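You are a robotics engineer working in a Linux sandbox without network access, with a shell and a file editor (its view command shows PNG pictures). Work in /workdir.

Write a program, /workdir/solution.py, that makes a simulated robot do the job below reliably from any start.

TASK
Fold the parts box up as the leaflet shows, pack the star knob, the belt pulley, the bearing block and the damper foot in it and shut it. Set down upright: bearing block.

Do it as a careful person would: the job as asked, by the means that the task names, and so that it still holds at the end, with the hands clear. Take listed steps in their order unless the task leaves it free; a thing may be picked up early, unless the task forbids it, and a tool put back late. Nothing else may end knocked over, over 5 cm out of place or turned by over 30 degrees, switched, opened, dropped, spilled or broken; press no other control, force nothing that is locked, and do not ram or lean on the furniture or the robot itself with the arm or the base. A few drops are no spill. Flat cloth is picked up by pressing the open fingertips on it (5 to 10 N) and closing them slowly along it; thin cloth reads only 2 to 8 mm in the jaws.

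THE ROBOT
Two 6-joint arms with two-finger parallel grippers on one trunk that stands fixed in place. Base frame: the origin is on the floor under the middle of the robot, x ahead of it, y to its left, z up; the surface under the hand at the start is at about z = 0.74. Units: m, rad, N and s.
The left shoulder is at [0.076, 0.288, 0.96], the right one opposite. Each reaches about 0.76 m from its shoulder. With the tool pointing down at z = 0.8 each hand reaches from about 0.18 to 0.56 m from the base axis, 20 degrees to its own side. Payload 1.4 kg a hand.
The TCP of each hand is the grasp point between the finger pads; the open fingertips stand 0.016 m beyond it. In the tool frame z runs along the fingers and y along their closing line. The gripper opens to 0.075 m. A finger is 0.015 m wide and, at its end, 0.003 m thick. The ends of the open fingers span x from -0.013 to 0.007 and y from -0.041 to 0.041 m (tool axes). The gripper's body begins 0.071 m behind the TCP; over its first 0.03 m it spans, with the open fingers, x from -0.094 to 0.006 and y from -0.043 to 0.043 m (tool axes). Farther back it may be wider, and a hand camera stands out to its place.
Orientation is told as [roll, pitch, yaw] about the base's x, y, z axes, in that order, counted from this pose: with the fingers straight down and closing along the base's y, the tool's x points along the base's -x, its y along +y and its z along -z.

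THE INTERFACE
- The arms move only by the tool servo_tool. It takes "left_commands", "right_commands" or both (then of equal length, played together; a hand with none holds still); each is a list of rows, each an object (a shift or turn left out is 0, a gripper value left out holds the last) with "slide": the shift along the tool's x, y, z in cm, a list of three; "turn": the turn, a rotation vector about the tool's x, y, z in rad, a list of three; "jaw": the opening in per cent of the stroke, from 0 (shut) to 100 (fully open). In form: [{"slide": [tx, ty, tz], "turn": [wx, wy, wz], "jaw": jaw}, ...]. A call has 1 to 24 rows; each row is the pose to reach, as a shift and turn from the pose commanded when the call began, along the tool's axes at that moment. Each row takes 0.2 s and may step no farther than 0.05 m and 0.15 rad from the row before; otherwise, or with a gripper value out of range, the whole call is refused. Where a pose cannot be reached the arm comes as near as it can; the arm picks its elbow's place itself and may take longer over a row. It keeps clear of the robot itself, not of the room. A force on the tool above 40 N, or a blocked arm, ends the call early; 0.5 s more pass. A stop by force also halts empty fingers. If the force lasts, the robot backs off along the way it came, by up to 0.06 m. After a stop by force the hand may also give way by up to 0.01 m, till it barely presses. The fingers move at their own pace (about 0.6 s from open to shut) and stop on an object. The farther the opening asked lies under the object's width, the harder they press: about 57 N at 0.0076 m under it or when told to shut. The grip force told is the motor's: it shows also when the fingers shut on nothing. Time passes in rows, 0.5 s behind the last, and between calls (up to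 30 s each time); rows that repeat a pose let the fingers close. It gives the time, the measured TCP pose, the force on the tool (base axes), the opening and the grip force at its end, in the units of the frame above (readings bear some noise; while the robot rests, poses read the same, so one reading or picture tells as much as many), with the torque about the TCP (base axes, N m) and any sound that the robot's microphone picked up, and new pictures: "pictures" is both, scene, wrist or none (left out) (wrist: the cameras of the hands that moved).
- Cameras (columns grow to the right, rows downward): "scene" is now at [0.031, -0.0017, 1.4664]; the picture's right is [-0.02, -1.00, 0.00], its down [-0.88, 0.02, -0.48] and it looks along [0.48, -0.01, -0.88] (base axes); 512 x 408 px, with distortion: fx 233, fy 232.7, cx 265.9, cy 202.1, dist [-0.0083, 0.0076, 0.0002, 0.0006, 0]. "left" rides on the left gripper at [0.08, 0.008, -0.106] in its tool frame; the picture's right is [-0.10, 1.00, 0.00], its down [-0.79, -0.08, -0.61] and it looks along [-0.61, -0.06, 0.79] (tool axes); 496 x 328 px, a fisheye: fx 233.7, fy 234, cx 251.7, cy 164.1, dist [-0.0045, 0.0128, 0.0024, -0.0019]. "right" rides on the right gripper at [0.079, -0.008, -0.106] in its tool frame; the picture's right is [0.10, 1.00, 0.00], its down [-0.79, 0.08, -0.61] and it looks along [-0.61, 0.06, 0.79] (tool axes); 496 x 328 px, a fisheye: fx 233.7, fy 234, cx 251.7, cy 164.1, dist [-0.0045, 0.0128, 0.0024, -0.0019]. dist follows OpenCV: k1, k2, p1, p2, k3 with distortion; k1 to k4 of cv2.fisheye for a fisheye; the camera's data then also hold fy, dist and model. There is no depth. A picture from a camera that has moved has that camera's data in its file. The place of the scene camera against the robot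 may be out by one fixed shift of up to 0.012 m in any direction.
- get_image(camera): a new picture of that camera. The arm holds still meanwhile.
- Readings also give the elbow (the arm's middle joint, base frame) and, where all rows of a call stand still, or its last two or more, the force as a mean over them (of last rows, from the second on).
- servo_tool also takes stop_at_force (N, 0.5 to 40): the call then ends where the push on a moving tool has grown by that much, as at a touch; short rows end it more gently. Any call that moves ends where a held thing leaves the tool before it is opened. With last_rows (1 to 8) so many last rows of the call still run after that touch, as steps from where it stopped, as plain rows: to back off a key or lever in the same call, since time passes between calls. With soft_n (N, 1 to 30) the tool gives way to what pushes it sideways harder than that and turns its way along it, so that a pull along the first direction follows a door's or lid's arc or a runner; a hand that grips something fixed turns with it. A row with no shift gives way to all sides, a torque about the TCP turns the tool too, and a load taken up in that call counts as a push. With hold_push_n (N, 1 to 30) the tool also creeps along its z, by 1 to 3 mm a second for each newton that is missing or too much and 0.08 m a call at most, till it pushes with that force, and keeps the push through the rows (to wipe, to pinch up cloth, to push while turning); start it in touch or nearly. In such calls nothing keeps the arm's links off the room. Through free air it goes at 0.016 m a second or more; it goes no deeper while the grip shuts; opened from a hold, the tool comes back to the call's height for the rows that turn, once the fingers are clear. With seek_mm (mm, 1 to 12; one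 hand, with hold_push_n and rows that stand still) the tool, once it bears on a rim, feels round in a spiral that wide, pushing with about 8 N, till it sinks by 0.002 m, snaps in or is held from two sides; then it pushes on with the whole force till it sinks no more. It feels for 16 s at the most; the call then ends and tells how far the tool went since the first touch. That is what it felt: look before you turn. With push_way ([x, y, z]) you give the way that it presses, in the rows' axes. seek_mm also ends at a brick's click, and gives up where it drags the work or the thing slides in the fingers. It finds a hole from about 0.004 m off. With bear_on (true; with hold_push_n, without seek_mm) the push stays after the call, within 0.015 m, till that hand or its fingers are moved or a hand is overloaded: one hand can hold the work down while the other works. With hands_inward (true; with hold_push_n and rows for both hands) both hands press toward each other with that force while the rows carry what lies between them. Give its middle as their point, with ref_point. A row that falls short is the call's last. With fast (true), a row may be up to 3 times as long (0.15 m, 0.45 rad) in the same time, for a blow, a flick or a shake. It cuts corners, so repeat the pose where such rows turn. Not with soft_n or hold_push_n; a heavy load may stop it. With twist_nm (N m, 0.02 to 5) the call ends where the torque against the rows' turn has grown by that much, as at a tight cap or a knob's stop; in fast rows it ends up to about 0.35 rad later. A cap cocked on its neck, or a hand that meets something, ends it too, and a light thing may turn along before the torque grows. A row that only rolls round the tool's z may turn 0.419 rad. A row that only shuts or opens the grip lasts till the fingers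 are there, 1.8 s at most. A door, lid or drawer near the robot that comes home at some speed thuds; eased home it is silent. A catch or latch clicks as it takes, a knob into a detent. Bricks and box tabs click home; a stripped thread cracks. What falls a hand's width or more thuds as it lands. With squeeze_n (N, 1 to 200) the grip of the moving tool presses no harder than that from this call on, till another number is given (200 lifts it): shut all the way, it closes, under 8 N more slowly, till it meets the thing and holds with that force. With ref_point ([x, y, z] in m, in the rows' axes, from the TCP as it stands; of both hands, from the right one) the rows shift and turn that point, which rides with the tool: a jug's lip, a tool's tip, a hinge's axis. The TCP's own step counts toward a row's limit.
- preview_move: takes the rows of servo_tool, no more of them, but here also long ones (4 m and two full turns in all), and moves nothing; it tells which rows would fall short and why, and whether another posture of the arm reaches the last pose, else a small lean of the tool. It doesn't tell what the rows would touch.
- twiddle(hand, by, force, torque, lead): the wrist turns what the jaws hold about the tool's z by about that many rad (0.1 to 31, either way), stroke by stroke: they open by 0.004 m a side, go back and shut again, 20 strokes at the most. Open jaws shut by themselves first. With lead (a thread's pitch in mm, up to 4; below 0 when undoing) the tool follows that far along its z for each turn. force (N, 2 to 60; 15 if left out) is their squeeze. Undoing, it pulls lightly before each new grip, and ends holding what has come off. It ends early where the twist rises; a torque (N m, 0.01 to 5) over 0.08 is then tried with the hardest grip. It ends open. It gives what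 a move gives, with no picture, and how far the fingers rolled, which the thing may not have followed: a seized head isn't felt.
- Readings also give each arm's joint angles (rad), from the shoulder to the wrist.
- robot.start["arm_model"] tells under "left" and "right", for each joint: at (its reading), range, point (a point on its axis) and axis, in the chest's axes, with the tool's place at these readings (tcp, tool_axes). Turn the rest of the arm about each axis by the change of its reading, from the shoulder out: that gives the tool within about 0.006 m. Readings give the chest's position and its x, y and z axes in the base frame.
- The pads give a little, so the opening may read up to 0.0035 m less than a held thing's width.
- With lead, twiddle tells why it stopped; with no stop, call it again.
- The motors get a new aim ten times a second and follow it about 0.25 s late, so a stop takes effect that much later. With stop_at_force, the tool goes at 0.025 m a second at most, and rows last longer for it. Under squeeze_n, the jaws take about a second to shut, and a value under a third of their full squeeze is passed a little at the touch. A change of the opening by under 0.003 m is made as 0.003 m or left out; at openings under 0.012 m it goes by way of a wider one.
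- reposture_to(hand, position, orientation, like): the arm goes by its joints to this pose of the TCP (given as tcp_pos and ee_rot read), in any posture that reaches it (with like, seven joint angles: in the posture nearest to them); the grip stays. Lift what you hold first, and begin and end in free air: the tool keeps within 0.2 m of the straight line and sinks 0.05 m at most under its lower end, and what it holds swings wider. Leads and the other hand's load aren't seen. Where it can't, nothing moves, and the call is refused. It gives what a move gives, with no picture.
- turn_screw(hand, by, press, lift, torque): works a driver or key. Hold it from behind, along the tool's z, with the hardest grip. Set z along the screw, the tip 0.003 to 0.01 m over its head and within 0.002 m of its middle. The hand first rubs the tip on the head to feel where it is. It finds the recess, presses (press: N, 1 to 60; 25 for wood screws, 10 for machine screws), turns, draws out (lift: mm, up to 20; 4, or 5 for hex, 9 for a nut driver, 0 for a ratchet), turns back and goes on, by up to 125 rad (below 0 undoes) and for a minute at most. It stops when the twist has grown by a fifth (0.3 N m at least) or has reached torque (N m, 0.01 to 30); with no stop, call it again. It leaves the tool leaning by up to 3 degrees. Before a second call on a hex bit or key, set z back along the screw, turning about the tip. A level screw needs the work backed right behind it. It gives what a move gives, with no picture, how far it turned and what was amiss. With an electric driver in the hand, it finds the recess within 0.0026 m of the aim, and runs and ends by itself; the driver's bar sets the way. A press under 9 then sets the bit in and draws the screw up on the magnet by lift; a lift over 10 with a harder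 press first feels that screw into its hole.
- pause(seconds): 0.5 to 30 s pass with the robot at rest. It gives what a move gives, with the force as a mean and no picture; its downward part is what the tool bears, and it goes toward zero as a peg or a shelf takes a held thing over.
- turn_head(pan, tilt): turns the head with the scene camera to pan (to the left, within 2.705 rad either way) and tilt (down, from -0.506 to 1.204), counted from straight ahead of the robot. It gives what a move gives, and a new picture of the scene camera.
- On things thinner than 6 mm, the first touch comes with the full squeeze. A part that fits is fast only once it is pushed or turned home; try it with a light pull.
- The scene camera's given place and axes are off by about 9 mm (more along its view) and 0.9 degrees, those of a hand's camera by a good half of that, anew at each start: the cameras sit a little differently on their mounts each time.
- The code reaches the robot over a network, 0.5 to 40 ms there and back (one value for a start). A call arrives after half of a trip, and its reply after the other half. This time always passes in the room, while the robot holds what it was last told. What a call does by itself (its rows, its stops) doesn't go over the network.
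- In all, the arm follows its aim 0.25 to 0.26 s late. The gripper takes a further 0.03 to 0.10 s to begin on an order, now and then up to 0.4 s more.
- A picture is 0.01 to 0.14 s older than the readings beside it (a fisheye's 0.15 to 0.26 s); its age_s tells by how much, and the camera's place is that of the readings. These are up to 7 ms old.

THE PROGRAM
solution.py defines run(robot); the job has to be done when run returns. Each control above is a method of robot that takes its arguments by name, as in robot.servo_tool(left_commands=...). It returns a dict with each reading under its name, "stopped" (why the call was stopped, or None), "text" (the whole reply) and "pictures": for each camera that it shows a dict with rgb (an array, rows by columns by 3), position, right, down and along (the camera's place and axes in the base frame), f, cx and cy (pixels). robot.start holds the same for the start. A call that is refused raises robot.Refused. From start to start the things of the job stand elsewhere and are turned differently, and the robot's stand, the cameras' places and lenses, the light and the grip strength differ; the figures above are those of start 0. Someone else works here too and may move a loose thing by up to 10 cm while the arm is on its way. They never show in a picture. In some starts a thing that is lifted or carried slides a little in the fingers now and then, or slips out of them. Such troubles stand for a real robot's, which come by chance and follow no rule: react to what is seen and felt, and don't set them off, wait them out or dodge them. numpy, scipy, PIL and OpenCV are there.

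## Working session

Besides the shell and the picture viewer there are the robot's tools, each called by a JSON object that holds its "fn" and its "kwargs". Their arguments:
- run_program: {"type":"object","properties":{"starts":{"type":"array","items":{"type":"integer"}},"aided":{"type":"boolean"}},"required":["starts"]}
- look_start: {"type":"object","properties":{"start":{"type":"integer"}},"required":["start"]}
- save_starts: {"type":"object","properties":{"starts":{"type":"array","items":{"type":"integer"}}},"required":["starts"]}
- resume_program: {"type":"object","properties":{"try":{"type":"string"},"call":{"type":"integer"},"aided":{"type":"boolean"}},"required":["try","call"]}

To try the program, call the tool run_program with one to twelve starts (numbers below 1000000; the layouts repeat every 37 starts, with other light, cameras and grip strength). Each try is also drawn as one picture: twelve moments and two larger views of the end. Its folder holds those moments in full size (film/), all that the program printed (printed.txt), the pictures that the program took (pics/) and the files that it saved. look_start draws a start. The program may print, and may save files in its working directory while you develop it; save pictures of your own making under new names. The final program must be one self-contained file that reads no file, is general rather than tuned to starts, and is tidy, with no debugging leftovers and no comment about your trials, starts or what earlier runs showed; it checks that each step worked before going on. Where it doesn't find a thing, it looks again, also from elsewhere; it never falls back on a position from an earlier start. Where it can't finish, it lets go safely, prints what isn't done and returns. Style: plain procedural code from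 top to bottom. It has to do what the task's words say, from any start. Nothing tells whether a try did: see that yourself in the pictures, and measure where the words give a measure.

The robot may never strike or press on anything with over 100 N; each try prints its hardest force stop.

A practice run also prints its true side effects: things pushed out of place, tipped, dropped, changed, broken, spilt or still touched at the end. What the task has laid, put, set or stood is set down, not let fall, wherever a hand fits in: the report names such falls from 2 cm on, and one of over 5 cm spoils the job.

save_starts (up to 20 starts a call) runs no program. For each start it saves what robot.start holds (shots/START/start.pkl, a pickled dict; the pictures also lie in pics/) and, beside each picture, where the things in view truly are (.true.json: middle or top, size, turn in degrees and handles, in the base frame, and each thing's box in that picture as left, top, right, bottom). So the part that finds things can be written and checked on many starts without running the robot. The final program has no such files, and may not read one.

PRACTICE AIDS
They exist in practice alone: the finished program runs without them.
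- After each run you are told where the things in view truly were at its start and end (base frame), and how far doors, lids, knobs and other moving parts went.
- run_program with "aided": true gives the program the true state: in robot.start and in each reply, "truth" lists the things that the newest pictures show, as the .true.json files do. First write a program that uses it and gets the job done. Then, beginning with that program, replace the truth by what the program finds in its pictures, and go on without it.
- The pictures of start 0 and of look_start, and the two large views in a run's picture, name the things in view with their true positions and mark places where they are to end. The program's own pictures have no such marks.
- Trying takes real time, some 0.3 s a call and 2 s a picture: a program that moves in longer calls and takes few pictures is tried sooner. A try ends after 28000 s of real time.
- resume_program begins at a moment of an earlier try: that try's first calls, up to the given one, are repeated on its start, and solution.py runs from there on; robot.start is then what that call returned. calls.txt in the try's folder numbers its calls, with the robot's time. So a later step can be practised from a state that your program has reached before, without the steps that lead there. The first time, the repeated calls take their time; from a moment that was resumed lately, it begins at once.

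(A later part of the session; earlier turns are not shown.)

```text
truly, at the end (base frame, m): parts box middle [0.363, 0.139, 0.741], turned -74.0 degrees; star knob middle [0.343, 0.09, 0.755], turned -47.0 degrees; parts box inside top [0.365, 0.14, 0.743], turned -74.0 degrees; belt pulley middle [0.329, 0.175, 0.754], turned 52.0 degrees; bearing block middle [0.379, 0.185, 0.757], turned 58.0 degrees; damper foot middle [0.401, 0.101, 0.755], turned -85.0 degrees; folded blue t-shirt middle [0.405, 0.645, 0.771], turned -89.0 degrees; parts box left lid wing middle [0.449, 0.257, 0.842], turned to 64.3 degrees (shut 90.0, open 0.0); folded blue t-shirt middle [0.415, 0.649, 0.75], turned -91.0 degrees; parts box left side middle [0.339, 0.222, 0.763], turned to 90.1 degrees (shut 90.0, open 0.0); blue t-shirt middle [0.438, -0.299, 0.777], its own corners (two of the hem, then the upper outer ends) [[0.414, -0.328, 0.745], [0.425, -0.269, 0.745], [0.408, -0.21, 0.745], [0.484, -0.345, 0.745]], the middle of its top edge [0.452, -0.272, 0.804], 19% lying open; shirt basket middle [0.43, -0.29, 0.77], turned -90.0 degrees; parts box left back ear middle [0.411, 0.218, 0.763], turned to 89.7 degrees (shut 90.0, open 0.0); parts box wall top middle [0.297, 0.12, 0.785], turned to 87.3 degrees (shut 90.0, open 0.0); parts box lid flap middle [0.502, 0.18, 0.907], turned to 65.4 degrees (shut 90.0, open 0.0); parts box front wall middle [0.294, 0.119, 0.763], turned to 89.3 degrees (shut 90.0, open 0.0)
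truly, parts that move: parts box inner wall turns from 90 (shut) to 0 (open) degrees: 0 at the start, 0 to 103.9 on the way, 91.7 at the end; parts box wall top turns from 90 (shut) to 0 (open) degrees: -0 at the start, -0 to 98.1 on the way, 87.3 at the end; parts box front wall turns from 90 (shut) to 0 (open) degrees: -0 at the start, -0 to 90.7 on the way, 89.3 at the end; parts box right front ear turns from 90 (shut) to 0 (open) degrees: -0 at the start, -27.9 to 146.6 on the way, 89.5 at the end; parts box left front ear turns from 90 (shut) to 0 (open) degrees: -0 at the start, -27.9 to 143.8 on the way, 89.5 at the end; parts box right side turns from 90 (shut) to 0 (open) degrees: 0 at the start, 0 to 146.5 on the way, 90.1 at the end; parts box left side turns from 90 (shut) to 0 (open) degrees: 0 at the start, 0 to 146.5 on the way, 90.1 at the end; parts box back wall turns from 90 (shut) to 0 (open) degrees: -0 at the start, -1.1 to 90.6 on the way, 47 at the end
drag [19 -5  0]; miss r 7; err [-19.1   6.3   1.4] edge 199 taken 57
59:; 70:RS14; 81:RS18 LS12; 91:LS86 LBE-12 LFE-12; 101:RS86 RBE-12 RFE-12; 112:RS76 RFE86; 123:LS78 LFE84; 138:RS86 LS86 FW18; 159:LFE90 FW89 IW88 WT91; 174:LBE90; 189:RBE84; lid creases: the side wall has slid in the fingers
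205:FL6 d[17  0  1]; 252:LS92 BW39 LW63 RW61 FL67; 277:bea l28 [ 3 -2] ; 302:bel l0 [-1  0] ; 325:dam l36 [ 3 -1] ; 348:sta l12 [-3 -4] ; 352:; 364:; 379:glance-0.03; shut lid: the lid is not between the hands
387:BW47 LID17 d[-56 -20  14]; 395:; 409:; 424:glance-0.02; shut lid: the lid is not between the hands
432:RBE94 d[-53 -22  16]; 440:RBE86(94); 454:; 469:glance-0.06; shut lid: the lid is not between the hands
477: d[-40 -17  18]; 485:; Stopped, as shut lid did not come about. Not done: shutting.

start 124: the program ran to its end; ended at 882 s after 387 calls; force stops 0; side effects: none; picture: runs/129_start124/film.png
truly, at the start (base frame, m): parts box middle [0.42, 0.145, 0.741], turned -125.0 degrees; star knob middle [0.428, -0.105, 0.756], turned 175.0 degrees; parts box inside top [0.421, 0.144, 0.743], turned -125.0 degrees; belt pulley middle [0.356, -0.099, 0.755], turned 175.0 degrees; bearing block middle [0.42, -0.203, 0.758], turned -95.0 degrees; damper foot middle [0.348, -0.197, 0.756], turned 175.0 degrees; order tray middle [0.388, -0.152, 0.747], turned 175.0 degrees; parts box right front ear middle [0.279, 0.112, 0.741], turned to -0.0 degrees (shut 90.0, open 0.0); parts box right side middle [0.357, 0.057, 0.741], turned to 0.0 degrees (shut 90.0, open 0.0); blue t-shirt middle [0.438, -0.399, 0.777], its own corners (two of the hem, then the upper outer ends) [[0.414, -0.428, 0.745], [0.425, -0.369, 0.745], [0.408, -0.31, 0.745], [0.484, -0.445, 0.745]], the middle of its top edge [0.452, -0.372, 0.804], 19% lying open; parts box right back ear middle [0.433, 0.003, 0.741], turned to 0.0 degrees (shut 90.0, open 0.0); shirt basket middle [0.43, -0.39, 0.77], turned -90.0 degrees; parts box right lid wing middle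 [0.513, -0.042, 0.741], turned to 0.0 degrees (shut 90.0, open 0.0); parts box front wall middle [0.344, 0.199, 0.741], turned to -0.0 degrees (shut 90.0, open 0.0); parts box wall top middle [0.324, 0.214, 0.741], turned to -0.0 degrees (shut 90.0, open 0.0); parts box inner wall middle [0.304, 0.228, 0.741], turned to 0.0 degrees (shut 90.0, open 0.0)
truly, at the end (base frame, m): parts box inside top [0.389, 0.074, 0.743], turned -88.0 degrees; folded blue t-shirt middle [0.405, 0.545, 0.771], turned -89.0 degrees; blue t-shirt middle [0.438, -0.399, 0.777], its own corners (two of the hem, then the upper outer ends) [[0.414, -0.428, 0.745], [0.425, -0.369, 0.745], [0.408, -0.31, 0.745], [0.484, -0.445, 0.745]], the middle of its top edge [0.452, -0.372, 0.804], 19% lying open; folded blue t-shirt middle [0.415, 0.549, 0.75], turned -91.0 degrees; shirt basket middle [0.43, -0.39, 0.77], turned -90.0 degrees; parts box left side middle [0.384, 0.161, 0.763], turned to 90.7 degrees (shut 90.0, open 0.0); parts box left lid wing middle [0.387, 0.157, 0.765], turned to 87.6 degrees (shut 90.0, open 0.0); order tray middle [0.388, -0.152, 0.747], turned 175.0 degrees; parts box wall top middle [0.319, 0.072, 0.785], turned to 89.0 degrees (shut 90.0, open 0.0)
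truly, parts that move: parts box right front ear turns from 90 (shut) to 0 (open) degrees: -0 at the start, -29.1 to 143.9 on the way, 89.5 at the end; parts box right side turns from 90 (shut) to 0 (open) degrees: 0 at the start, 0 to 146.9 on the way, 89.8 at the end; parts box right back ear turns from 90 (shut) to 0 (open) degrees: 0 at the start, -29.1 to 148.8 on the way, 89.6 at the end; parts box right lid wing turns from 90 (shut) to 0 (open) degrees: 0 at the start, -0.7 to 112 on the way, 87.5 at the end; parts box front wall turns from 90 (shut) to 0 (open) degrees: -0 at the start, -0 to 90.7 on the way, 89.3 at the end; parts box wall top turns from 90 (shut) to 0 (open) degrees: -0 at the start, -0 to 97.7 on the way, 89 at the end; parts box inner wall turns from 90 (shut) to 0 (open) degrees: 0 at the start, 0 to 106.9 on the way, 90 at the end; parts box left front ear turns from 90 (shut) to 0 (open) degrees: -0 at the start, -29.2 to 147.5 on the way, 89.6 at the end
drag [ 5 13 -5]; drag [7 3 1]; err [-8.1 -1.2 -0.1] edge 197 taken -57
69:; 80:RS13; 91:LS12; 101:LS86 LBE-13 LFE-13; 111:RS86 RBE-13 RFE-13; 122:RS78 RFE84; 133:LS79 LFE87; 148:RS86 LS86 FW22; 169:RFE90 FW89 IW88 WT91; 184:LBE87; 199:RBE88; 246:LS92 BW36 LID6 LW59 RW62 FL66; 271:sta r-20 [1 0] ; 291:bel r-12 [1 1] ; 314:bea r36 [-5  6] ; 337:dam r28 [0 0] ; 341:; 353:; 368:glance0.11; 386:BW90 LID93 LW88 RW88 FL87; The box is folded, packed and shut.

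start 125: the program ran to its end; ended at 958 s after 406 calls; force stops 0; side effects: none; picture: runs/129_start125/film.png
truly, at the start (base frame, m): parts box middle [0.453, 0.13, 0.741], turned 33.0 degrees; star knob middle [0.326, -0.096, 0.756], turned -95.0 degrees; parts box inside top [0.452, 0.131, 0.743], turned 33.0 degrees; belt pulley middle [0.32, -0.168, 0.755], turned -95.0 degrees; bearing block middle [0.424, -0.105, 0.758], turned -5.0 degrees; damper foot middle [0.418, -0.177, 0.756], turned -95.0 degrees; parts box left side middle [0.362, 0.071, 0.741], turned to 0.0 degrees (shut 90.0, open 0.0); parts box left back ear middle [0.312, 0.149, 0.741], turned to 0.0 degrees (shut 90.0, open 0.0); parts box left front ear middle [0.414, -0.009, 0.741], turned to -0.0 degrees (shut 90.0, open 0.0); parts box back wall middle [0.402, 0.208, 0.741], turned to -0.0 degrees (shut 90.0, open 0.0); parts box left lid wing middle [0.27, 0.231, 0.741], turned to 0.0 degrees (shut 90.0, open 0.0); parts box front wall middle [0.503, 0.051, 0.741], turned to -0.0 degrees (shut 90.0, open 0.0); parts box wall top middle [0.517, 0.03, 0.741], turned to -0.0 degrees (shut 90.0, open 0.0); parts box lid middle [0.354, 0.282, 0.741], turned to 0.0 degrees (shut 90.0, open 0.0); parts box inner wall middle [0.53, 0.01, 0.741], turned to 0.0 degrees (shut 90.0, open 0.0); order tray middle [0.373, -0.137, 0.747], turned -95.0 degrees
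truly, at the end (base frame, m): parts box inside top [0.388, 0.079, 0.743], turned -87.0 degrees; folded blue t-shirt middle [0.405, 0.545, 0.771], turned -89.0 degrees; blue t-shirt middle [0.438, -0.399, 0.777], its own corners (two of the hem, then the upper outer ends) [[0.414, -0.428, 0.745], [0.425, -0.369, 0.745], [0.408, -0.31, 0.745], [0.484, -0.445, 0.745]], the middle of its top edge [0.452, -0.372, 0.804], 19% lying open; folded blue t-shirt middle [0.415, 0.549, 0.75], turned -91.0 degrees; shirt basket middle [0.43, -0.39, 0.77], turned -90.0 degrees; parts box left side middle [0.382, 0.165, 0.763], turned to 90.2 degrees (shut 90.0, open 0.0); parts box left lid wing middle [0.385, 0.162, 0.765], turned to 87.5 degrees (shut 90.0, open 0.0); order tray middle [0.373, -0.137, 0.747], turned -95.0 degrees; parts box wall top middle [0.318, 0.075, 0.785], turned to 89.2 degrees (shut 90.0, open 0.0)
truly, parts that move: parts box left side turns from 90 (shut) to 0 (open) degrees: 0 at the start, 0 to 147 on the way, 90.2 at the end; parts box left back ear turns from 90 (shut) to 0 (open) degrees: 0 at the start, -29.9 to 148.8 on the way, 90 at the end; parts box left front ear turns from 90 (shut) to 0 (open) degrees: -0 at the start, -29.9 to 145.3 on the way, 89.6 at the end; parts box back wall turns from 90 (shut) to 0 (open) degrees: -0 at the start, -0.8 to 90.6 on the way, 90.5 at the end; parts box left lid wing turns from 90 (shut) to 0 (open) degrees: 0 at the start, 0 to 112.1 on the way, 87.5 at the end; parts box front wall turns from 90 (shut) to 0 (open) degrees: -0 at the start, -0 to 90.7 on the way, 89.3 at the end; parts box wall top turns from 90 (shut) to 0 (open) degrees: -0 at the start, -0 to 97.6 on the way, 89.2 at the end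; parts box lid turns from 90 (shut) to 0 (open) degrees: 0 at the start, 0 to 92 on the way, 92 at the end
miss r 0; miss r 1; drag [ 9 16 10]; drag [19 20 15]; miss l 0; miss l 1; drag [-29  23  16]; drag [-6  9  3]; err [-4.2 -8.  -0.5] edge 210 taken -66
93:; 104:RS14; 115:LS12; 125:LS86 LBE-14 LFE-14; 135:RS86 RBE-12 RFE-12; 146:RS77 RFE88; 157:LS77 LFE85; 172:RS86(81) LS87 FW22; 190:FW89 IW88 WT91; 205:LBE87; 220:RBE87; 267:LS92 BW38 LW61 RW61 FL66; 289:sta l-12 [0 0] ; 313:dam r36 [-1  0] ; 336:bel r0 [1 1] ; 356:bea r28 [1 0] ; 360:LFE90; 372:; 405:BW90 LID92 LW88 RW88 FL88; The box is folded, packed and shut.

start 126: the program ran to its end; ended at 870 s after 379 calls; force stops 0; side effects: none; picture: runs/129_start126/film.png
truly, at the start (base frame, m): parts box middle [0.46, 0.16, 0.741], turned -116.0 degrees; star knob middle [0.453, -0.139, 0.756], turned 82.0 degrees; parts box inside top [0.461, 0.16, 0.743], turned -116.0 degrees; belt pulley middle [0.462, -0.067, 0.755], turned 82.0 degrees; bearing block middle [0.355, -0.125, 0.758], turned 172.0 degrees; damper foot middle [0.365, -0.054, 0.756], turned 82.0 degrees; parts box front wall middle [0.376, 0.201, 0.741], turned to -0.0 degrees (shut 90.0, open 0.0); parts box wall top middle [0.353, 0.212, 0.741], turned to -0.0 degrees (shut 90.0, open 0.0); parts box right front ear middle [0.327, 0.105, 0.741], turned to -0.0 degrees (shut 90.0, open 0.0); parts box inner wall middle [0.331, 0.223, 0.741], turned to 0.0 degrees (shut 90.0, open 0.0); parts box right side middle [0.412, 0.063, 0.741], turned to 0.0 degrees (shut 90.0, open 0.0); parts box left front ear middle [0.421, 0.299, 0.741], turned to -0.0 degrees (shut 90.0, open 0.0); parts box left side middle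 [0.507, 0.258, 0.741], turned to 0.0 degrees (shut 90.0, open 0.0); parts box back wall middle [0.544, 0.12, 0.741], turned to -0.0 degrees (shut 90.0, open 0.0); parts box right back ear middle [0.496, 0.023, 0.741], turned to 0.0 degrees (shut 90.0, open 0.0); order tray middle [0.408, -0.096, 0.747], turned 82.0 degrees
truly, at the end (base frame, m): parts box inside top [0.392, 0.095, 0.743], turned -86.0 degrees; folded blue t-shirt middle [0.455, 0.595, 0.771], turned -89.0 degrees; blue t-shirt middle [0.488, -0.349, 0.777], its own corners (two of the hem, then the upper outer ends) [[0.464, -0.378, 0.745], [0.475, -0.319, 0.745], [0.458, -0.26, 0.745], [0.534, -0.395, 0.745]], the middle of its top edge [0.502, -0.322, 0.804], 19% lying open; folded blue t-shirt middle [0.465, 0.599, 0.75], turned -91.0 degrees; shirt basket middle [0.48, -0.34, 0.77], turned -90.0 degrees; parts box left side middle [0.383, 0.181, 0.763], turned to 90.1 degrees (shut 90.0, open 0.0); parts box left lid wing middle [0.386, 0.178, 0.766], turned to 87.5 degrees (shut 90.0, open 0.0); parts box wall top middle [0.322, 0.09, 0.785], turned to 89.6 degrees (shut 90.0, open 0.0); parts box front wall middle [0.318, 0.089, 0.763], turned to 89.3 degrees (shut 90.0, open 0.0)
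truly, parts that move: parts box front wall turns from 90 (shut) to 0 (open) degrees: -0 at the start, -0 to 90.9 on the way, 89.3 at the end; parts box wall top turns from 90 (shut) to 0 (open) degrees: -0 at the start, -0 to 97.5 on the way, 89.6 at the end; parts box right front ear turns from 90 (shut) to 0 (open) degrees: -0 at the start, -24.5 to 152.1 on the way, 89.5 at the end; parts box inner wall turns from 90 (shut) to 0 (open) degrees: 0 at the start, 0 to 104 on the way, 89.4 at the end; parts box right side turns from 90 (shut) to 0 (open) degrees: 0 at the start, 0 to 144.8 on the way, 89.9 at the end; parts box left front ear turns from 90 (shut) to 0 (open) degrees: -0 at the start, -26.6 to 143.2 on the way, 89.5 at the end; parts box left side turns from 90 (shut) to 0 (open) degrees: 0 at the start, 0 to 145.6 on the way, 90.1 at the end; parts box back wall turns from 90 (shut) to 0 (open) degrees: -0 at the start, -0.9 to 90.6 on the way, 90.4 at the end
drag [16  9 -5]; drag [4 4 1]; err [-2.6 -0.8  0. ] edge 255 taken -15
68:; 79:RS9; 90:LS12; 100:LS85 LBE-11 LFE-11; 110:RS85 RBE-10 RFE-10; 121:RS77 RFE89; 132:LS75 LFE84; 147:RS85 LS86 FW21; 168:LFE90 FW89 IW88 WT91; 183:RS90 LBE87; 198:RBE84; 245:LS91 BW39 LW58 RW63 FL63; 267:sta r12 [-1  0] ; 288:bea l28 [ 0 -5] ; 300:glance0.39; 308:dam l12 [-1 -3] ; 329:bel r36 [ 0 -1] ; 333:; 345:; 378:RBE90 BW90 LID92 LW88 RW88(93) FL89; The box is folded, packed and shut.

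start 127: the program ran to its end; ended at 896 s after 388 calls; force stops 0; side effects: none; picture: runs/129_start127/film.png
truly, at the start (base frame, m): parts box middle [0.382, 0.118, 0.741], turned -110.0 degrees; star knob middle [0.29, -0.195, 0.756], turned 65.0 degrees; parts box inside top [0.383, 0.117, 0.743], turned -110.0 degrees; belt pulley middle [0.32, -0.129, 0.755], turned 65.0 degrees; bearing block middle [0.201, -0.154, 0.758], turned 155.0 degrees; damper foot middle [0.231, -0.088, 0.756], turned 65.0 degrees; parts box right side middle [0.345, 0.016, 0.741], turned to 0.0 degrees (shut 90.0, open 0.0); parts box right front ear middle [0.255, 0.048, 0.741], turned to -0.0 degrees (shut 90.0, open 0.0); parts box front wall middle [0.294, 0.149, 0.741], turned to -0.0 degrees (shut 90.0, open 0.0); parts box wall top middle [0.27, 0.158, 0.741], turned to -0.0 degrees (shut 90.0, open 0.0); order tray middle [0.26, -0.141, 0.747], turned 65.0 degrees; parts box inner wall middle [0.247, 0.166, 0.741], turned to 0.0 degrees (shut 90.0, open 0.0); parts box right back ear middle [0.432, -0.015, 0.741], turned to 0.0 degrees (shut 90.0, open 0.0); parts box back wall middle [0.469, 0.086, 0.741], turned to -0.0 degrees (shut 90.0, open 0.0); blue t-shirt middle [0.338, -0.399, 0.777], its own corners (two of the hem, then the upper outer ends) [[0.314, -0.428, 0.745], [0.325, -0.369, 0.745], [0.308, -0.31, 0.745], [0.384, -0.445, 0.745]], the middle of its top edge [0.352, -0.372, 0.804], 19% lying open; shirt basket middle [0.33, -0.39, 0.77], turned -90.0 degrees
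truly, at the end (base frame, m): parts box inside top [0.392, 0.08, 0.743], turned -88.0 degrees; folded blue t-shirt middle [0.305, 0.545, 0.771], turned -89.0 degrees; blue t-shirt middle [0.338, -0.399, 0.777], its own corners (two of the hem, then the upper outer ends) [[0.314, -0.428, 0.745], [0.325, -0.369, 0.745], [0.308, -0.31, 0.745], [0.384, -0.445, 0.745]], the middle of its top edge [0.352, -0.372, 0.804], 19% lying open; folded blue t-shirt middle [0.315, 0.549, 0.75], turned -91.0 degrees; shirt basket middle [0.33, -0.39, 0.77], turned -90.0 degrees; box leaflet middle [0.575, 0.529, 0.873], turned -89.0 degrees; order tray middle [0.261, -0.141, 0.747], turned 65.0 degrees; parts box left side middle [0.387, 0.167, 0.763], turned to 90.5 degrees (shut 90.0, open 0.0); parts box left lid wing middle [0.39, 0.163, 0.765], turned to 87.6 degrees (shut 90.0, open 0.0); parts box wall top middle [0.322, 0.077, 0.785], turned to 89.6 degrees (shut 90.0, open 0.0)
truly, parts that move: parts box right side turns from 90 (shut) to 0 (open) degrees: 0 at the start, 0 to 147 on the way, 89.9 at the end; parts box right front ear turns from 90 (shut) to 0 (open) degrees: -0 at the start, -29.6 to 146.2 on the way, 89.5 at the end; parts box front wall turns from 90 (shut) to 0 (open) degrees: -0 at the start, -0 to 90.7 on the way, 89.3 at the end; parts box wall top turns from 90 (shut) to 0 (open) degrees: -0 at the start, -0 to 97.6 on the way, 89.6 at the end; parts box inner wall turns from 90 (shut) to 0 (open) degrees: 0 at the start, 0 to 108.5 on the way, 89.5 at the end; parts box right back ear turns from 90 (shut) to 0 (open) degrees: 0 at the start, -29.5 to 145.5 on the way, 89.5 at the end; parts box back wall turns from 90 (shut) to 0 (open) degrees: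 -0 at the start, -0.9 to 90.6 on the way, 89.9 at the end; parts box left front ear turns from 90 (shut) to 0 (open) degrees: -0 at the start, -27 to 146.5 on the way, 89.6 at the end
drag [-3  6 -1]; drag [8 7 1]; miss l 5; err [-8.2 -4.4 -0.7] edge 190 taken -45
66:; 77:RS13; 88:LS12; 98:LS86 LBE-12 LFE-12; 108:RS86 RBE-13 RFE-13; 119:RS77 RFE86; 130:LS76 LFE86; 145:RS86 LS86 FW21; 163:FW89 IW88 WT91; 178:LBE88; 193:RBE85(90); 240:LS92 BW40 LID16 LW61 RW61 FL59; 266:bea r-20 [ 0 -1] ; 290:dam r-20 [1 0] ; 314:bel l36 [ 1 -7] ; 338:sta r0 [0 0] ; 342:; 354:; 387:BW90 LID93 LW88 RW88(94) FL87; The box is folded, packed and shut.

start 128: the program ran to its end; ended at 944 s after 407 calls; force stops 0; side effects: none; picture: runs/129_start128/film.png
truly, at the start (base frame, m): parts box middle [0.307, 0.092, 0.741], turned -118.0 degrees; star knob middle [0.309, -0.159, 0.756], turned -98.0 degrees; parts box inside top [0.308, 0.091, 0.743], turned -118.0 degrees; belt pulley middle [0.299, -0.23, 0.755], turned -98.0 degrees; bearing block middle [0.406, -0.173, 0.758], turned -8.0 degrees; damper foot middle [0.396, -0.244, 0.756], turned -98.0 degrees; parts box right side middle [0.256, -0.004, 0.741], turned to 0.0 degrees (shut 90.0, open 0.0); order tray middle [0.354, -0.201, 0.747], turned -98.0 degrees; parts box right back ear middle [0.338, -0.047, 0.741], turned to 0.0 degrees (shut 90.0, open 0.0); parts box right front ear middle [0.172, 0.041, 0.741], turned to -0.0 degrees (shut 90.0, open 0.0); parts box back wall middle [0.389, 0.048, 0.741], turned to -0.0 degrees (shut 90.0, open 0.0); parts box front wall middle [0.224, 0.135, 0.741], turned to -0.0 degrees (shut 90.0, open 0.0); blue t-shirt middle [0.388, -0.449, 0.777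], its own corners (two of the hem, then the upper outer ends) [[0.364, -0.478, 0.745], [0.375, -0.419, 0.745], [0.358, -0.36, 0.745], [0.434, -0.495, 0.745]], the middle of its top edge [0.402, -0.422, 0.804], 19% lying open; parts box wall top middle [0.202, 0.147, 0.741], turned to -0.0 degrees (shut 90.0, open 0.0); shirt basket middle [0.38, -0.44, 0.77], turned -90.0 degrees; parts box inner wall middle [0.18, 0.158, 0.741], turned to -0.0 degrees (shut 90.0, open 0.0)
truly, at the end (base frame, m): parts box inside top [0.386, 0.076, 0.743], turned -87.0 degrees; folded blue t-shirt middle [0.355, 0.495, 0.771], turned -89.0 degrees; blue t-shirt middle [0.388, -0.449, 0.777], its own corners (two of the hem, then the upper outer ends) [[0.364, -0.478, 0.745], [0.375, -0.419, 0.745], [0.358, -0.36, 0.745], [0.434, -0.495, 0.745]], the middle of its top edge [0.402, -0.422, 0.804], 19% lying open; shirt basket middle [0.38, -0.44, 0.77], turned -90.0 degrees; folded blue t-shirt middle [0.365, 0.499, 0.75], turned -91.0 degrees; order tray middle [0.354, -0.201, 0.747], turned -98.0 degrees; parts box left side middle [0.38, 0.162, 0.763], turned to 90.3 degrees (shut 90.0, open 0.0); parts box left lid wing middle [0.383, 0.159, 0.765], turned to 87.5 degrees (shut 90.0, open 0.0); parts box wall top middle [0.316, 0.073, 0.785], turned to 89.0 degrees (shut 90.0, open 0.0)
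truly, parts that move: parts box right side turns from 90 (shut) to 0 (open) degrees: 0 at the start, 0 to 145.9 on the way, 90.1 at the end; parts box right back ear turns from 90 (shut) to 0 (open) degrees: 0 at the start, -26.9 to 145.2 on the way, 89.7 at the end; parts box right front ear turns from 90 (shut) to 0 (open) degrees: -0 at the start, -27 to 145.4 on the way, 89.5 at the end; parts box back wall turns from 90 (shut) to 0 (open) degrees: -0 at the start, -0.9 to 90.6 on the way, 90.2 at the end; parts box front wall turns from 90 (shut) to 0 (open) degrees: -0 at the start, -0 to 91 on the way, 89.3 at the end; parts box wall top turns from 90 (shut) to 0 (open) degrees: -0 at the start, -0 to 97.4 on the way, 89 at the end; parts box inner wall turns from 90 (shut) to 0 (open) degrees: -0 at the start, -0 to 108.7 on the way, 90 at the end; parts box left front ear turns from 90 (shut) to 0 (open) degrees: -0 at the start, -20 to 149.4 on the way, 89.5 at the end
miss r 2; drag [-28  27 -14]; drag [-2 11 -1]; err [-3.4 -5.8 -0.8] edge 190 taken -120
69:; 80:RS13; 91:RS18 LS12; 101:LS84 LBE-7 LFE-7; 111:RS85 RBE-10 RFE-10; 122:RS76 RFE86; 133:LS75 LFE88; 148:RS85 LS84 FW23; 166:LS89 FW89 IW88 WT91; 181:RS90 LBE85; 196:RBE85; 243:BW38 LW59 RW62 FL62; packing: the belt pulley was not seen
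256:; 284:dam r-20 [7 2] ; 307:bel r0 [ 3 -1] ; 333:bea r28 [1 1] ; 357:sta l36 [-1 -6] ; 361:; 373:; 388:glance0.13; 406:BW90 LID93 LW88 RW88 FL88; The box is folded, packed and shut.

start 129: the program ran to its end; ended at 849 s after 373 calls; force stops 0; side effects: none; picture: runs/129_start129/film.png
truly, at the start (base frame, m): parts box middle [0.4, 0.189, 0.741], turned -98.0 degrees; star knob middle [0.342, -0.006, 0.756], turned -93.0 degrees; parts box inside top [0.401, 0.189, 0.743], turned -98.0 degrees; belt pulley middle [0.338, -0.078, 0.755], turned -93.0 degrees; bearing block middle [0.44, -0.011, 0.758], turned -3.0 degrees; damper foot middle [0.436, -0.083, 0.756], turned -93.0 degrees; parts box front wall middle [0.307, 0.202, 0.741], turned to -0.0 degrees (shut 90.0, open 0.0); parts box wall top middle [0.282, 0.205, 0.741], turned to -0.0 degrees (shut 90.0, open 0.0); parts box inner wall middle [0.258, 0.209, 0.741], turned to 0.0 degrees (shut 90.0, open 0.0); parts box left front ear middle [0.32, 0.309, 0.741], turned to -0.0 degrees (shut 90.0, open 0.0); parts box left side middle [0.414, 0.297, 0.741], turned to 0.0 degrees (shut 90.0, open 0.0); parts box right front ear middle [0.29, 0.095, 0.741], turned to -0.0 degrees (shut 90.0, open 0.0); order tray middle [0.39, -0.044, 0.747], turned -93.0 degrees; blue t-shirt middle [0.388, -0.299, 0.777], its own corners (two of the hem, then the upper outer ends) [[0.364, -0.328, 0.745], [0.375, -0.269, 0.745], [0.358, -0.21, 0.745], [0.434, -0.345, 0.745]], the middle of its top edge [0.402, -0.272, 0.804], 19% lying open; parts box right side middle [0.385, 0.082, 0.741], turned to 0.0 degrees (shut 90.0, open 0.0); shirt basket middle [0.38, -0.29, 0.77],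 turned -90.0 degrees
truly, at the end (base frame, m): parts box inside top [0.391, 0.136, 0.743], turned -87.0 degrees; folded blue t-shirt middle [0.355, 0.645, 0.771], turned -89.0 degrees; blue t-shirt middle [0.388, -0.299, 0.777], its own corners (two of the hem, then the upper outer ends) [[0.364, -0.328, 0.745], [0.375, -0.269, 0.745], [0.358, -0.21, 0.745], [0.434, -0.345, 0.745]], the middle of its top edge [0.402, -0.272, 0.804], 19% lying open; folded blue t-shirt middle [0.365, 0.65, 0.75], turned -91.0 degrees; shirt basket middle [0.38, -0.29, 0.77], turned -90.0 degrees; parts box left side middle [0.385, 0.222, 0.763], turned to 90.3 degrees (shut 90.0, open 0.0); parts box left lid wing middle [0.388, 0.219, 0.766], turned to 87.6 degrees (shut 90.0, open 0.0); parts box wall top middle [0.32, 0.133, 0.785], turned to 89.1 degrees (shut 90.0, open 0.0); parts box front wall middle [0.317, 0.132, 0.763], turned to 89.3 degrees (shut 90.0, open 0.0); parts box lid middle [0.393, 0.136, 0.782], turned to 91.9 degrees (shut 90.0, open 0.0)
truly, parts that move: parts box front wall turns from 90 (shut) to 0 (open) degrees: -0 at the start, -0 to 90.7 on the way, 89.3 at the end; parts box wall top turns from 90 (shut) to 0 (open) degrees: -0 at the start, -0 to 97.8 on the way, 89.1 at the end; parts box inner wall turns from 90 (shut) to 0 (open) degrees: 0 at the start, 0 to 108.5 on the way, 89.9 at the end; parts box left front ear turns from 90 (shut) to 0 (open) degrees: -0 at the start, -27.9 to 146.3 on the way, 89.6 at the end; parts box left side turns from 90 (shut) to 0 (open) degrees: 0 at the start, 0 to 146.6 on the way, 90.3 at the end; parts box right front ear turns from 90 (shut) to 0 (open) degrees: -0 at the start, -27.9 to 147.2 on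 the way, 89.5 at the end; parts box right side turns from 90 (shut) to 0 (open) degrees: 0 at the start, 0 to 146.3 on the way, 89.6 at the end; parts box left back ear turns from 90 (shut) to 0 (open) degrees: 0 at the start, -27.9 to 152.2 on the way, 89.9 at the end
drag [2 4 1]; miss r 7; err [-4.1 -6.6 -0.4] edge 180 taken 24
59:; 70:RS13; 81:RS18 LS12; 91:LS86 LBE-13 LFE-13; 101:RS86 RBE-12 RFE-12; 112:RS79 RFE86; 123:LS77 LFE86; 138:RS86 LS86 FW22; 156:FW89 IW88 WT91; 171:LBE90; 186:RBE85; 233:LS91 BW39 LW61 RW61 FL64; 258:bea l28 [-2 -5] ; 278:dam l28 [ 4 -7] ; 303:bel l0 [ 0 -4] ; 315:glance0.33; 323:sta l12 [ 1 -2] ; 327:; 339:; 372:RBE90 BW90 LID92 LW88 RW88(93) FL88; The box is folded, packed and shut.

start 130: the program ran to its end; ended at 847 s after 373 calls; force stops 0; side effects: none; picture: runs/129_start130/film.png
truly, at the start (base frame, m): parts box middle [0.413, 0.128, 0.741], turned -105.0 degrees; star knob middle [0.404, -0.122, 0.756], turned -79.0 degrees; parts box inside top [0.414, 0.127, 0.743], turned -105.0 degrees; belt pulley middle [0.418, -0.193, 0.755], turned -79.0 degrees; bearing block middle [0.501, -0.104, 0.758], turned 11.0 degrees; damper foot middle [0.514, -0.175, 0.756], turned -79.0 degrees; order tray middle [0.46, -0.149, 0.747], turned -79.0 degrees; parts box right front ear middle [0.292, 0.049, 0.741], turned to -0.0 degrees (shut 90.0, open 0.0); parts box wall top middle [0.299, 0.159, 0.741], turned to -0.0 degrees (shut 90.0, open 0.0); parts box inner wall middle [0.275, 0.166, 0.741], turned to -0.0 degrees (shut 90.0, open 0.0); parts box front wall middle [0.323, 0.153, 0.741], turned to -0.0 degrees (shut 90.0, open 0.0); parts box right side middle [0.384, 0.024, 0.741], turned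 to 0.0 degrees (shut 90.0, open 0.0); blue t-shirt middle [0.488, -0.399, 0.777], its own corners (two of the hem, then the upper outer ends) [[0.464, -0.428, 0.745], [0.475, -0.369, 0.745], [0.458, -0.31, 0.745], [0.534, -0.445, 0.745]], the middle of its top edge [0.502, -0.372, 0.804], 19% lying open; shirt basket middle [0.48, -0.39, 0.77], turned -90.0 degrees; parts box right back ear middle [0.473, -0.001, 0.741], turned to 0.0 degrees (shut 90.0, open 0.0); parts box left front ear middle [0.35, 0.257, 0.741], turned to -0.0 degrees (shut 90.0, open 0.0)
truly, at the end (base frame, m): parts box inside top [0.388, 0.079, 0.743], turned -87.0 degrees; folded blue t-shirt middle [0.455, 0.545, 0.771], turned -89.0 degrees; blue t-shirt middle [0.488, -0.399, 0.777], its own corners (two of the hem, then the upper outer ends) [[0.464, -0.428, 0.745], [0.475, -0.369, 0.745], [0.458, -0.31, 0.745], [0.534, -0.445, 0.745]], the middle of its top edge [0.502, -0.372, 0.804], 19% lying open; folded blue t-shirt middle [0.465, 0.549, 0.75], turned -91.0 degrees; shirt basket middle [0.48, -0.39, 0.77], turned -90.0 degrees; parts box left side middle [0.382, 0.165, 0.763], turned to 90.0 degrees (shut 90.0, open 0.0); parts box left lid wing middle [0.385, 0.161, 0.765], turned to 87.5 degrees (shut 90.0, open 0.0); parts box wall top middle [0.318, 0.075, 0.785], turned to 89.8 degrees (shut 90.0, open 0.0)
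truly, parts that move: parts box right front ear turns from 90 (shut) to 0 (open) degrees: -0 at the start, -30 to 151 on the way, 89.5 at the end; parts box wall top turns from 90 (shut) to 0 (open) degrees: -0 at the start, -0 to 97.2 on the way, 89.8 at the end; parts box inner wall turns from 90 (shut) to 0 (open) degrees: -0 at the start, -0 to 103 on the way, 89.3 at the end; parts box front wall turns from 90 (shut) to 0 (open) degrees: -0 at the start, -0 to 90.7 on the way, 89.3 at the end; parts box right side turns from 90 (shut) to 0 (open) degrees: 0 at the start, 0 to 147.1 on the way, 90.3 at the end; parts box right back ear turns from 90 (shut) to 0 (open) degrees: 0 at the start, -29.9 to 145 on the way, 89.8 at the end; parts box left front ear turns from 90 (shut) to 0 (open) degrees: -0 at the start, -27.2 to 145.6 on the way, 89.6 at the end; parts box left side turns from 90 (shut) to 0 (open) degrees: 0 at the start, 0 to 145.8 on the way, 90 at the end
drag [ 3 10 -1]; err [-5.8 -5.  -0.4] edge 254 taken -72
61:; 72:RS13; 83:LS12; 93:LS86 LBE-12 LFE-12; 103:RS86(81) RBE-13 RFE-13; 114:RS77 RFE89; 125:LS77 LFE86; 140:RS86 LS86 FW22; 161:FW89 IW88 WT92; 176:LBE88; 191:RBE85 LS91; 238:BW38 LW62 RW62 FL67; 263:bea r28 [ 1 -2] ; 283:bel r12 [ 1 -1] ; 303:sta r0 [-1  2] ; 323:dam r28 [-1 -2] ; 327:; 339:; 372:RBE90(95) BW95 LID92(88) LW88 RW88 FL88; The box is folded, packed and shut.
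```

```bash
cd /workdir; for s in 120 122; do echo == $s; grep -E "stand_lid|wings_in" runs/129_start$s/trace.txt | grep -vE "settle<stand_lid:16|travel" | cut -c1-170 | head -26; done; echo == 121;  grep -E "stand_lid|wings_in" runs/129_start121/trace.txt | cut -c1-170 | head -14
```

```text
== 120
347 stand_lid:17 L[-37,-68,32] e0,1,2 F-1,0,1 g25  box d0,-3,0   
348 jaws<stand_lid:18 L[-37,-68,32] e-1,1,1 F0,-1,4 g9     
349 stand_lid:21 L[-37,-68,32] e-1,1,1 F1,3,7 g9 R[66,176,27] e-1,0,1 F3,-6,1 g0     
350 settle<stand_lid:22 R[66,176,27] e1,1,-1 F2,-4,1 g0 BW39    
351 stand_lid:25 R[75,35,138] e2,1,-1 F-2,5,0 g60 RBE90 LBE90 LID21  t2   
352 settle<stand_lid:26 R[75,35,138] e0,0,-0 F-2,5,-1 g60   t2   
353 stand_lid:27 R[75,9,144] e0,0,-1 F-3,4,2 g60 BW91 LID23 FL72 RW64    
354 jaws<stand_lid:28 L[-37,-68,32] e-1,2,1 F0,1,-1 g26     
355 stand_lid:29 L[-160,-75,80] e0,0,1 F2,-1,0 g0     
356 wings_in:8 L[-77,26,121] e-2,0,2 F0,4,0 g49 R[73,1,138] e1,-3,-1 F0,3,1 g60 LID29 LW64 box d-4,2,2   
357 settle<wings_in:9 L[-77,26,121] e-2,0,1 F1,0,1 g49  box d-4,2,2   
358 wings_in:10 L[-68,13,112] e-1,2,-1 F-3,2,2 g33 R[64,-8,135] e1,-3,-4 F2,0,1 g57 LID38 FL65 LW101 RW96 box d0,3,2   
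392 stand_lid:17 L[-37,-68,32] e2,-1,-0 F-1,0,2 g27     
393 jaws<stand_lid:18 L[-37,-68,32] e1,-1,-1 F0,0,0 g9  box d0,-2,1   
394 stand_lid:21 L[-37,-68,32] e1,-1,-1 F-1,0,8 g9 R[66,162,61] e0,0,0 F2,-4,1 g0  box d0,-2,1   
395 settle<stand_lid:22 R[66,162,61] e0,0,-1 F-1,4,-1 g0  box d0,-2,1   
396 stand_lid:25 R[75,35,138] e1,-2,-2 F-2,4,-1 g60 RBE89 LID26 box d0,-2,1   
397 settle<stand_lid:26 R[75,35,138] e0,-2,-1 F1,-2,-2 g60  box d0,-2,1   
398 stand_lid:27 R[75,9,144] e1,1,-2 F-2,4,2 g60 LID32 FL78 box d0,-2,1   
399 jaws<stand_lid:28 L[-37,-68,32] e2,-1,-0 F-1,0,1 g26 WT87 box d0,-2,1   
400 stand_lid:29 L[-160,-75,80] e1,2,-1 F1,-2,1 g0 BW81 box d0,-2,1   
401 wings_in:8 L[-77,25,121] e0,3,0 F-1,1,1 g49 R[73,1,138] e2,-3,-2 F-1,2,1 g60 BW84 LID36 box d-1,0,2   
402 settle<wings_in:9 L[-77,25,121] e-1,2,-0 F-1,-1,-1 g49 FL76 box d-1,0,2   
403 wings_in:10 L[-68,13,112] e0,-1,-1 F-3,1,3 g34 R[64,-8,135] e1,-1,-4 F3,0,1 g58 LBE90 BW91 FL65 LW100 RW100 box d1,2,5   
437 stand_lid:17 L[-37,-68,32] e1,-1,-0 F-1,-1,2 g27  box d0,-2,0   
438 jaws<stand_lid:18 L[-37,-68,32] e0,-1,-1 F0,-1,5 g9  box d0,-3,0   
== 122
367 stand_lid:17 L[-37,-68,32] e2,-1,1 F0,0,1 g27  box d0,-2,0   
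368 jaws<stand_lid:18 L[-37,-68,32] e0,-1,1 F0,-2,0 g9     
369 stand_lid:21 L[-37,-68,32] e0,-1,-0 F1,0,7 g9 R[66,177,26] e-2,-1,0 F4,-4,1 g0 RW65    
370 settle<stand_lid:22 R[66,177,26] e1,0,-0 F2,-6,2 g0 BW38    
371 stand_lid:25 R[75,35,138] e2,2,-1 F-3,5,-1 g60 RBE90 LID20  t1   
372 settle<stand_lid:26 R[75,35,138] e1,0,-1 F-3,6,-0 g60   t1   
373 stand_lid:27 R[75,9,144] e1,-3,-1 F-1,4,2 g60 LID23 FL74    
374 jaws<stand_lid:28 L[-37,-68,32] e-1,-3,-2 F0,-1,0 g26     
375 stand_lid:29 L[-160,-75,80] e0,1,1 F1,-2,-0 g0 BW91    
376 wings_in:8 L[-77,26,121] e-1,1,3 F0,3,1 g49 R[73,1,138] e1,-4,-2 F-2,3,1 g63 LID28 FL76 LW68 box d-5,2,1   
377 settle<wings_in:9 L[-77,26,121] e-1,1,1 F-1,-4,0 g49  box d-5,2,1   
378 wings_in:10 L[-68,13,112] e0,2,-1 F-2,3,2 g33 R[64,-8,135] e0,-4,-4 F2,3,-0 g58 LID38 FL66 LW102 RW100 box d1,5,2   
412 stand_lid:17 L[-37,-68,32] e1,0,1 F-1,0,1 g26  box d0,-2,0   
413 jaws<stand_lid:18 L[-37,-68,32] e0,-1,1 F0,2,1 g9     
414 stand_lid:21 L[-37,-68,32] e0,-1,-0 F0,1,6 g9 R[66,162,61] e1,-1,0 F1,-1,0 g0     
415 settle<stand_lid:22 R[66,162,61] e-1,0,-1 F3,-4,1 g0     
416 stand_lid:25 R[75,35,138] e0,-2,-2 F-1,2,0 g60 RBE89 LID26    
417 settle<stand_lid:26 R[75,35,138] e0,0,0 F1,0,-0 g60     
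418 stand_lid:27 R[75,9,144] e1,1,-2 F-2,3,3 g60 LID33 FL74    
419 jaws<stand_lid:28 L[-37,-68,32] e-1,-2,-1 F0,0,2 g26 WT88    
420 stand_lid:29 L[-160,-75,80] e-2,1,0 F1,-3,-0 g0 BW81    
421 wings_in:8 L[-77,25,121] e-3,4,0 F-1,1,0 g48 R[73,1,138] e0,0,-1 F-1,4,3 g60 BW83 LID37 box d-4,1,1   
422 settle<wings_in:9 L[-77,25,121] e-2,3,0 F-1,1,-1 g48  box d-4,1,1   
423 wings_in:10 L[-68,13,112] e0,-2,-1 F-3,2,2 g33 R[64,-8,135] e0,1,-5 F3,0,0 g58 BW91 LID38 FL66 LW100 RW102 box d1,3,4   
457 stand_lid:17 L[-37,-68,32] e1,-1,0 F0,1,1 g26  box d1,-2,-0   
458 jaws<stand_lid:18 L[-37,-68,32] e0,0,-0 F0,1,1 g9     
== 121
401 travel<stand_lid:15 L[-59,-68,71] e0,1,0 F-1,0,1 g26 R[116,177,27] e0,0,-0 F1,-1,2 g0  box d0,-2,0   
402 settle<stand_lid:16 L[-59,-68,71] e0,1,-0 F1,0,0 g26  box d0,-2,0   
403 stand_lid:17 L[-37,-68,32] e0,0,0 F0,-1,2 g26  box d0,-2,0   
404 jaws<stand_lid:18 L[-37,-68,32] e0,-1,-0 F1,1,0 g9  box d0,-2,0   
405 stand_lid:21 L[-37,-68,32] e0,-1,-1 F0,1,8 g9 R[66,177,27] e-1,-1,-0 F3,-7,1 g0  box d0,-2,0   
406 settle<stand_lid:22 R[66,177,27] e0,0,-1 F4,-6,1 g0  box d0,-2,0   
407 stand_lid:25 R[75,35,138] e0,2,-2 F0,3,-1 g60 RBE90 LID20 box d-2,0,1 t1   
408 settle<stand_lid:26 R[75,35,138] e1,0,-1 F-1,3,-2 g60  box d-2,0,1 t1   
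409 stand_lid:27 R[75,9,144] e0,-1,0 F-1,3,2 g61 LBE90 FL76 box d-2,0,1   
410 jaws<stand_lid:28 L[-37,-68,32] e-1,-1,-2 F0,-1,2 g26  box d-2,0,1   
411 stand_lid:29 L[-160,-75,80] e-1,0,0 F0,-1,1 g0 BW91 box d-2,0,1   
412 wings_in:8 L[-77,26,121] e0,0,1 F0,4,0 g49 R[73,1,138] e2,-4,0 F-2,3,3 g60 LID28 FL78 LW63 box d-2,0,1   
413 settle<wings_in:9 L[-77,26,121] e-1,0,1 F-1,0,1 g49  box d-2,0,1   
414 wings_in:10 L[-68,13,112] e1,4,0 F-2,1,3 g33 R[64,-8,135] e1,-3,-2 F3,0,1 g58 LID34 FL65 LW104 RW97    
```

```bash
cd /workdir && grep -E "stand_lid:2|wings_in" runs/118_start100/trace.txt | cut -c1-170 | head -14; echo; grep -h "wings_in:10" runs/1{19,22,24,29}_*/trace.txt | grep -oE "e[-0-9,]+ F[-0-9,]+ g[0-9]+" | paste - - | head -50; grep -h glance runs/1{22,24,29}_*/trace.txt | grep -E "^[0-9]+ glance" | awk '{print $3}' | sort -n | head -40 | tr '\n' ' '; cat src/54_see.py | sed -n '/^def match_box/,$p'
```

```text
367 stand_lid:21 L[-37,-68,32] e0,-1,-1 F1,2,3 g9 R[66,177,26] e-2,1,2 F-2,3,-0 g0  box d0,-3,0   
368 settle<stand_lid:22 R[66,177,26] e1,0,-2 F2,-4,1 g0  box d0,-3,0   
369 stand_lid:25 R[75,35,138] e2,2,-4 F-2,5,0 g60 RBE90 LBE90 LID19 box d0,-3,1 t1   
370 stand_lid:26 R[75,9,143] e2,2,-5 F-2,2,3 g60 LID29 box d0,-3,0   
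371 jaws<stand_lid:27 L[-37,-68,32] e-1,-3,-2 F0,1,-0 g26  box d0,-3,0   
372 stand_lid:28 L[-160,-75,80] e0,0,1 F2,-2,2 g0 BW91 FL59 box d-1,-2,-0   
373 wings_in:8 L[-77,26,121] e2,-1,1 F0,2,-0 g49 R[73,1,138] e2,-1,-5 F-2,4,1 g63 LID35 box d0,-3,-0   
374 settle<wings_in:9 L[-77,26,121] e1,0,1 F0,-1,0 g49  box d0,-3,-0   
375 wings_in:10 L[-68,13,112] e4,0,1 F1,-1,1 g33 R[64,-8,135] e-1,-1,-1 F-1,1,-1 g58 BW88 LID27 RW66 box d-10,-49,3   
376 wings_in:12 L[-69,-9,80] e11,8,10 F-1,0,9 g35 R[64,-36,96] e-2,4,3 F2,2,3 g58 RBE92 BW91 LID44 RW64 box d-10,-49,3   
377 wings_in:13 L[-75,-10,76] e-3,1,-1 F0,2,-1 g43 R[70,-39,85] e3,0,-4 F2,-2,1 g60 RBE88 LBE88 BW64 LID24 RW61 box d-24,-126,-16 t4   
378 wings_in:14 L[-36,47,61] e-3,1,-3 F0,-2,1 g0  box d-24,-126,-16 t4   
379 wings_in:16 R[110,-89,115] e1,-2,-2 F2,-1,-1 g0  box d-62,-178,23 t39 thud  

e0,2,0 F-2,3,2 g34	e1,-4,-4 F3,-2,2 g58
e1,3,1 F-3,3,4 g33	e1,-3,-2 F1,1,-0 g58
e-1,3,-1 F-4,3,3 g33	e1,-5,-2 F2,0,1 g58
e1,3,0 F-3,4,1 g36	e0,-5,-3 F2,0,1 g58
e0,4,1 F-3,3,2 g33	e1,-3,-4 F2,1,0 g58
e2,5,1 F-2,1,1 g32	e0,-2,-2 F3,0,2 g58
e0,0,-1 F-3,4,3 g33	e3,1,-6 F3,0,1 g57
e0,4,-0 F-3,4,2 g34	e0,-3,-3 F2,-1,1 g58
e-1,4,1 F-3,-3,1 g35	e0,-4,-5 F1,0,-2 g58
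e-1,3,-1 F-4,1,2 g33	e0,-4,-3 F2,-1,2 g58
e0,2,-0 F-3,3,1 g33	e2,-1,-3 F3,0,2 g58
e-1,2,-2 F-2,3,2 g34	e0,-3,-4 F3,1,0 g58
e-1,2,-1 F-3,2,2 g33	e1,-3,-4 F2,0,1 g57
e0,-1,-1 F-3,1,3 g34	e1,-1,-4 F3,0,1 g58
e1,-1,-2 F-2,-1,2 g34	e1,0,-5 F2,0,0 g58
e1,4,0 F-2,1,3 g33	e1,-3,-2 F3,0,1 g58
e0,2,-1 F-2,3,2 g33	e0,-4,-4 F2,3,-0 g58
e0,-2,-1 F-3,2,2 g33	e0,1,-5 F3,0,0 g58
e4,-2,-0 F-3,3,2 g32	e0,1,-5 F2,-1,0 g58
e0,3,-1 F-2,2,2 g33	e1,-1,-4 F2,0,0 g58
e0,2,-0 F-3,4,2 g33	e1,-4,-3 F2,0,1 g58
e0,3,0 F-2,5,0 g33	e0,-3,-4 F2,-2,-0 g58
e0,1,-0 F-2,3,1 g33	e1,2,-4 F3,0,0 g58
e-1,4,-0 F-1,3,1 g34	e2,-2,-2 F2,0,1 g58
e0,5,0 F-1,1,2 g34	e2,-3,-3 F2,-1,1 g57
e0,3,0 F-1,3,2 g34	e1,-3,-3 F2,0,1 g58
-0.10 -0.06 -0.06 -0.03 -0.03 -0.02 0.04 0.05 0.05 0.05 0.11 0.13 0.20 0.26 0.26 0.29 0.31 0.32 0.33 0.33 0.34 0.35 0.37 0.39 0.39 0.39 0.40 0.41 0.42 0.42 0.42 0.43 0.43 0.44 0.44 0.44 0.45 0.45 0.45 0.45 def match_box(views, doubtful, folds, shifts):
    """Find the box in the views, near its last place or its shifts, and measure the folds; the doubtful ones may stand anyhow."""
    fits = []
    known = set(PANELS) - {n for name in doubtful for key in settings(name)[0] for n in carried_by(key)} if len(shifts) > 1 else PANELS
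    for _, place in sorted((vote_place(views, folds, S['places'][-1] + shift, known) for shift in shifts), key=lambda vote: -vote[0])[:3]:
        fit = refine(views, {'place': place, 'folds': folds, 'errors': np.zeros((len(views), 6))}, (), (4,), known)
        for name in doubtful:
            fit = scan(views, fit, name)
        raised = {n for name in PANELS if name in doubtful or abs(fit['folds'].get(name, 0)) > 4 for n in carried_by(name)}
        fits += [refine(views, fit, sorted(raised - S['fast']), reaches) for reaches in ((5, 3, 2, 2), (2, 2), ())]
    return max(fits, key=lambda fit: fit['worth'])


def recognise(views, doubtful):
    """Match the box as the last step should have left it; failing that, as it was before, and then farther off."""
    fits = []
    for shifts, enough in (([0], 0.33), (FAR_ROUND, 0)):
        for folds in (S['folds'], {**S['measured'], **{name: S['folds'][name] for name in S['fast']}}):
            fits.append(match_box(views, doubtful, folds, shifts))
            if fits[-1]['share'] > 0.45:
                break
        best = max(fits, key=lambda fit: fit['worth'])
        if best['share'] > enough:
            break
    return best


def mask_fingers(view):
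    for finger in (-1, 1):
        uv = project(view['pic'], mounted(view['mount'], S['cal'][view['hand']]), finger_points(view['gap'], [finger]))
        hull = cv2.convexHull(np.round(uv).astype(np.int32))
        cv2.fillConvexPoly(view['pic']['free'], hull, 0)
        cv2.polylines(view['pic']['free'], [hull], True, 0, 3)
    return view
```

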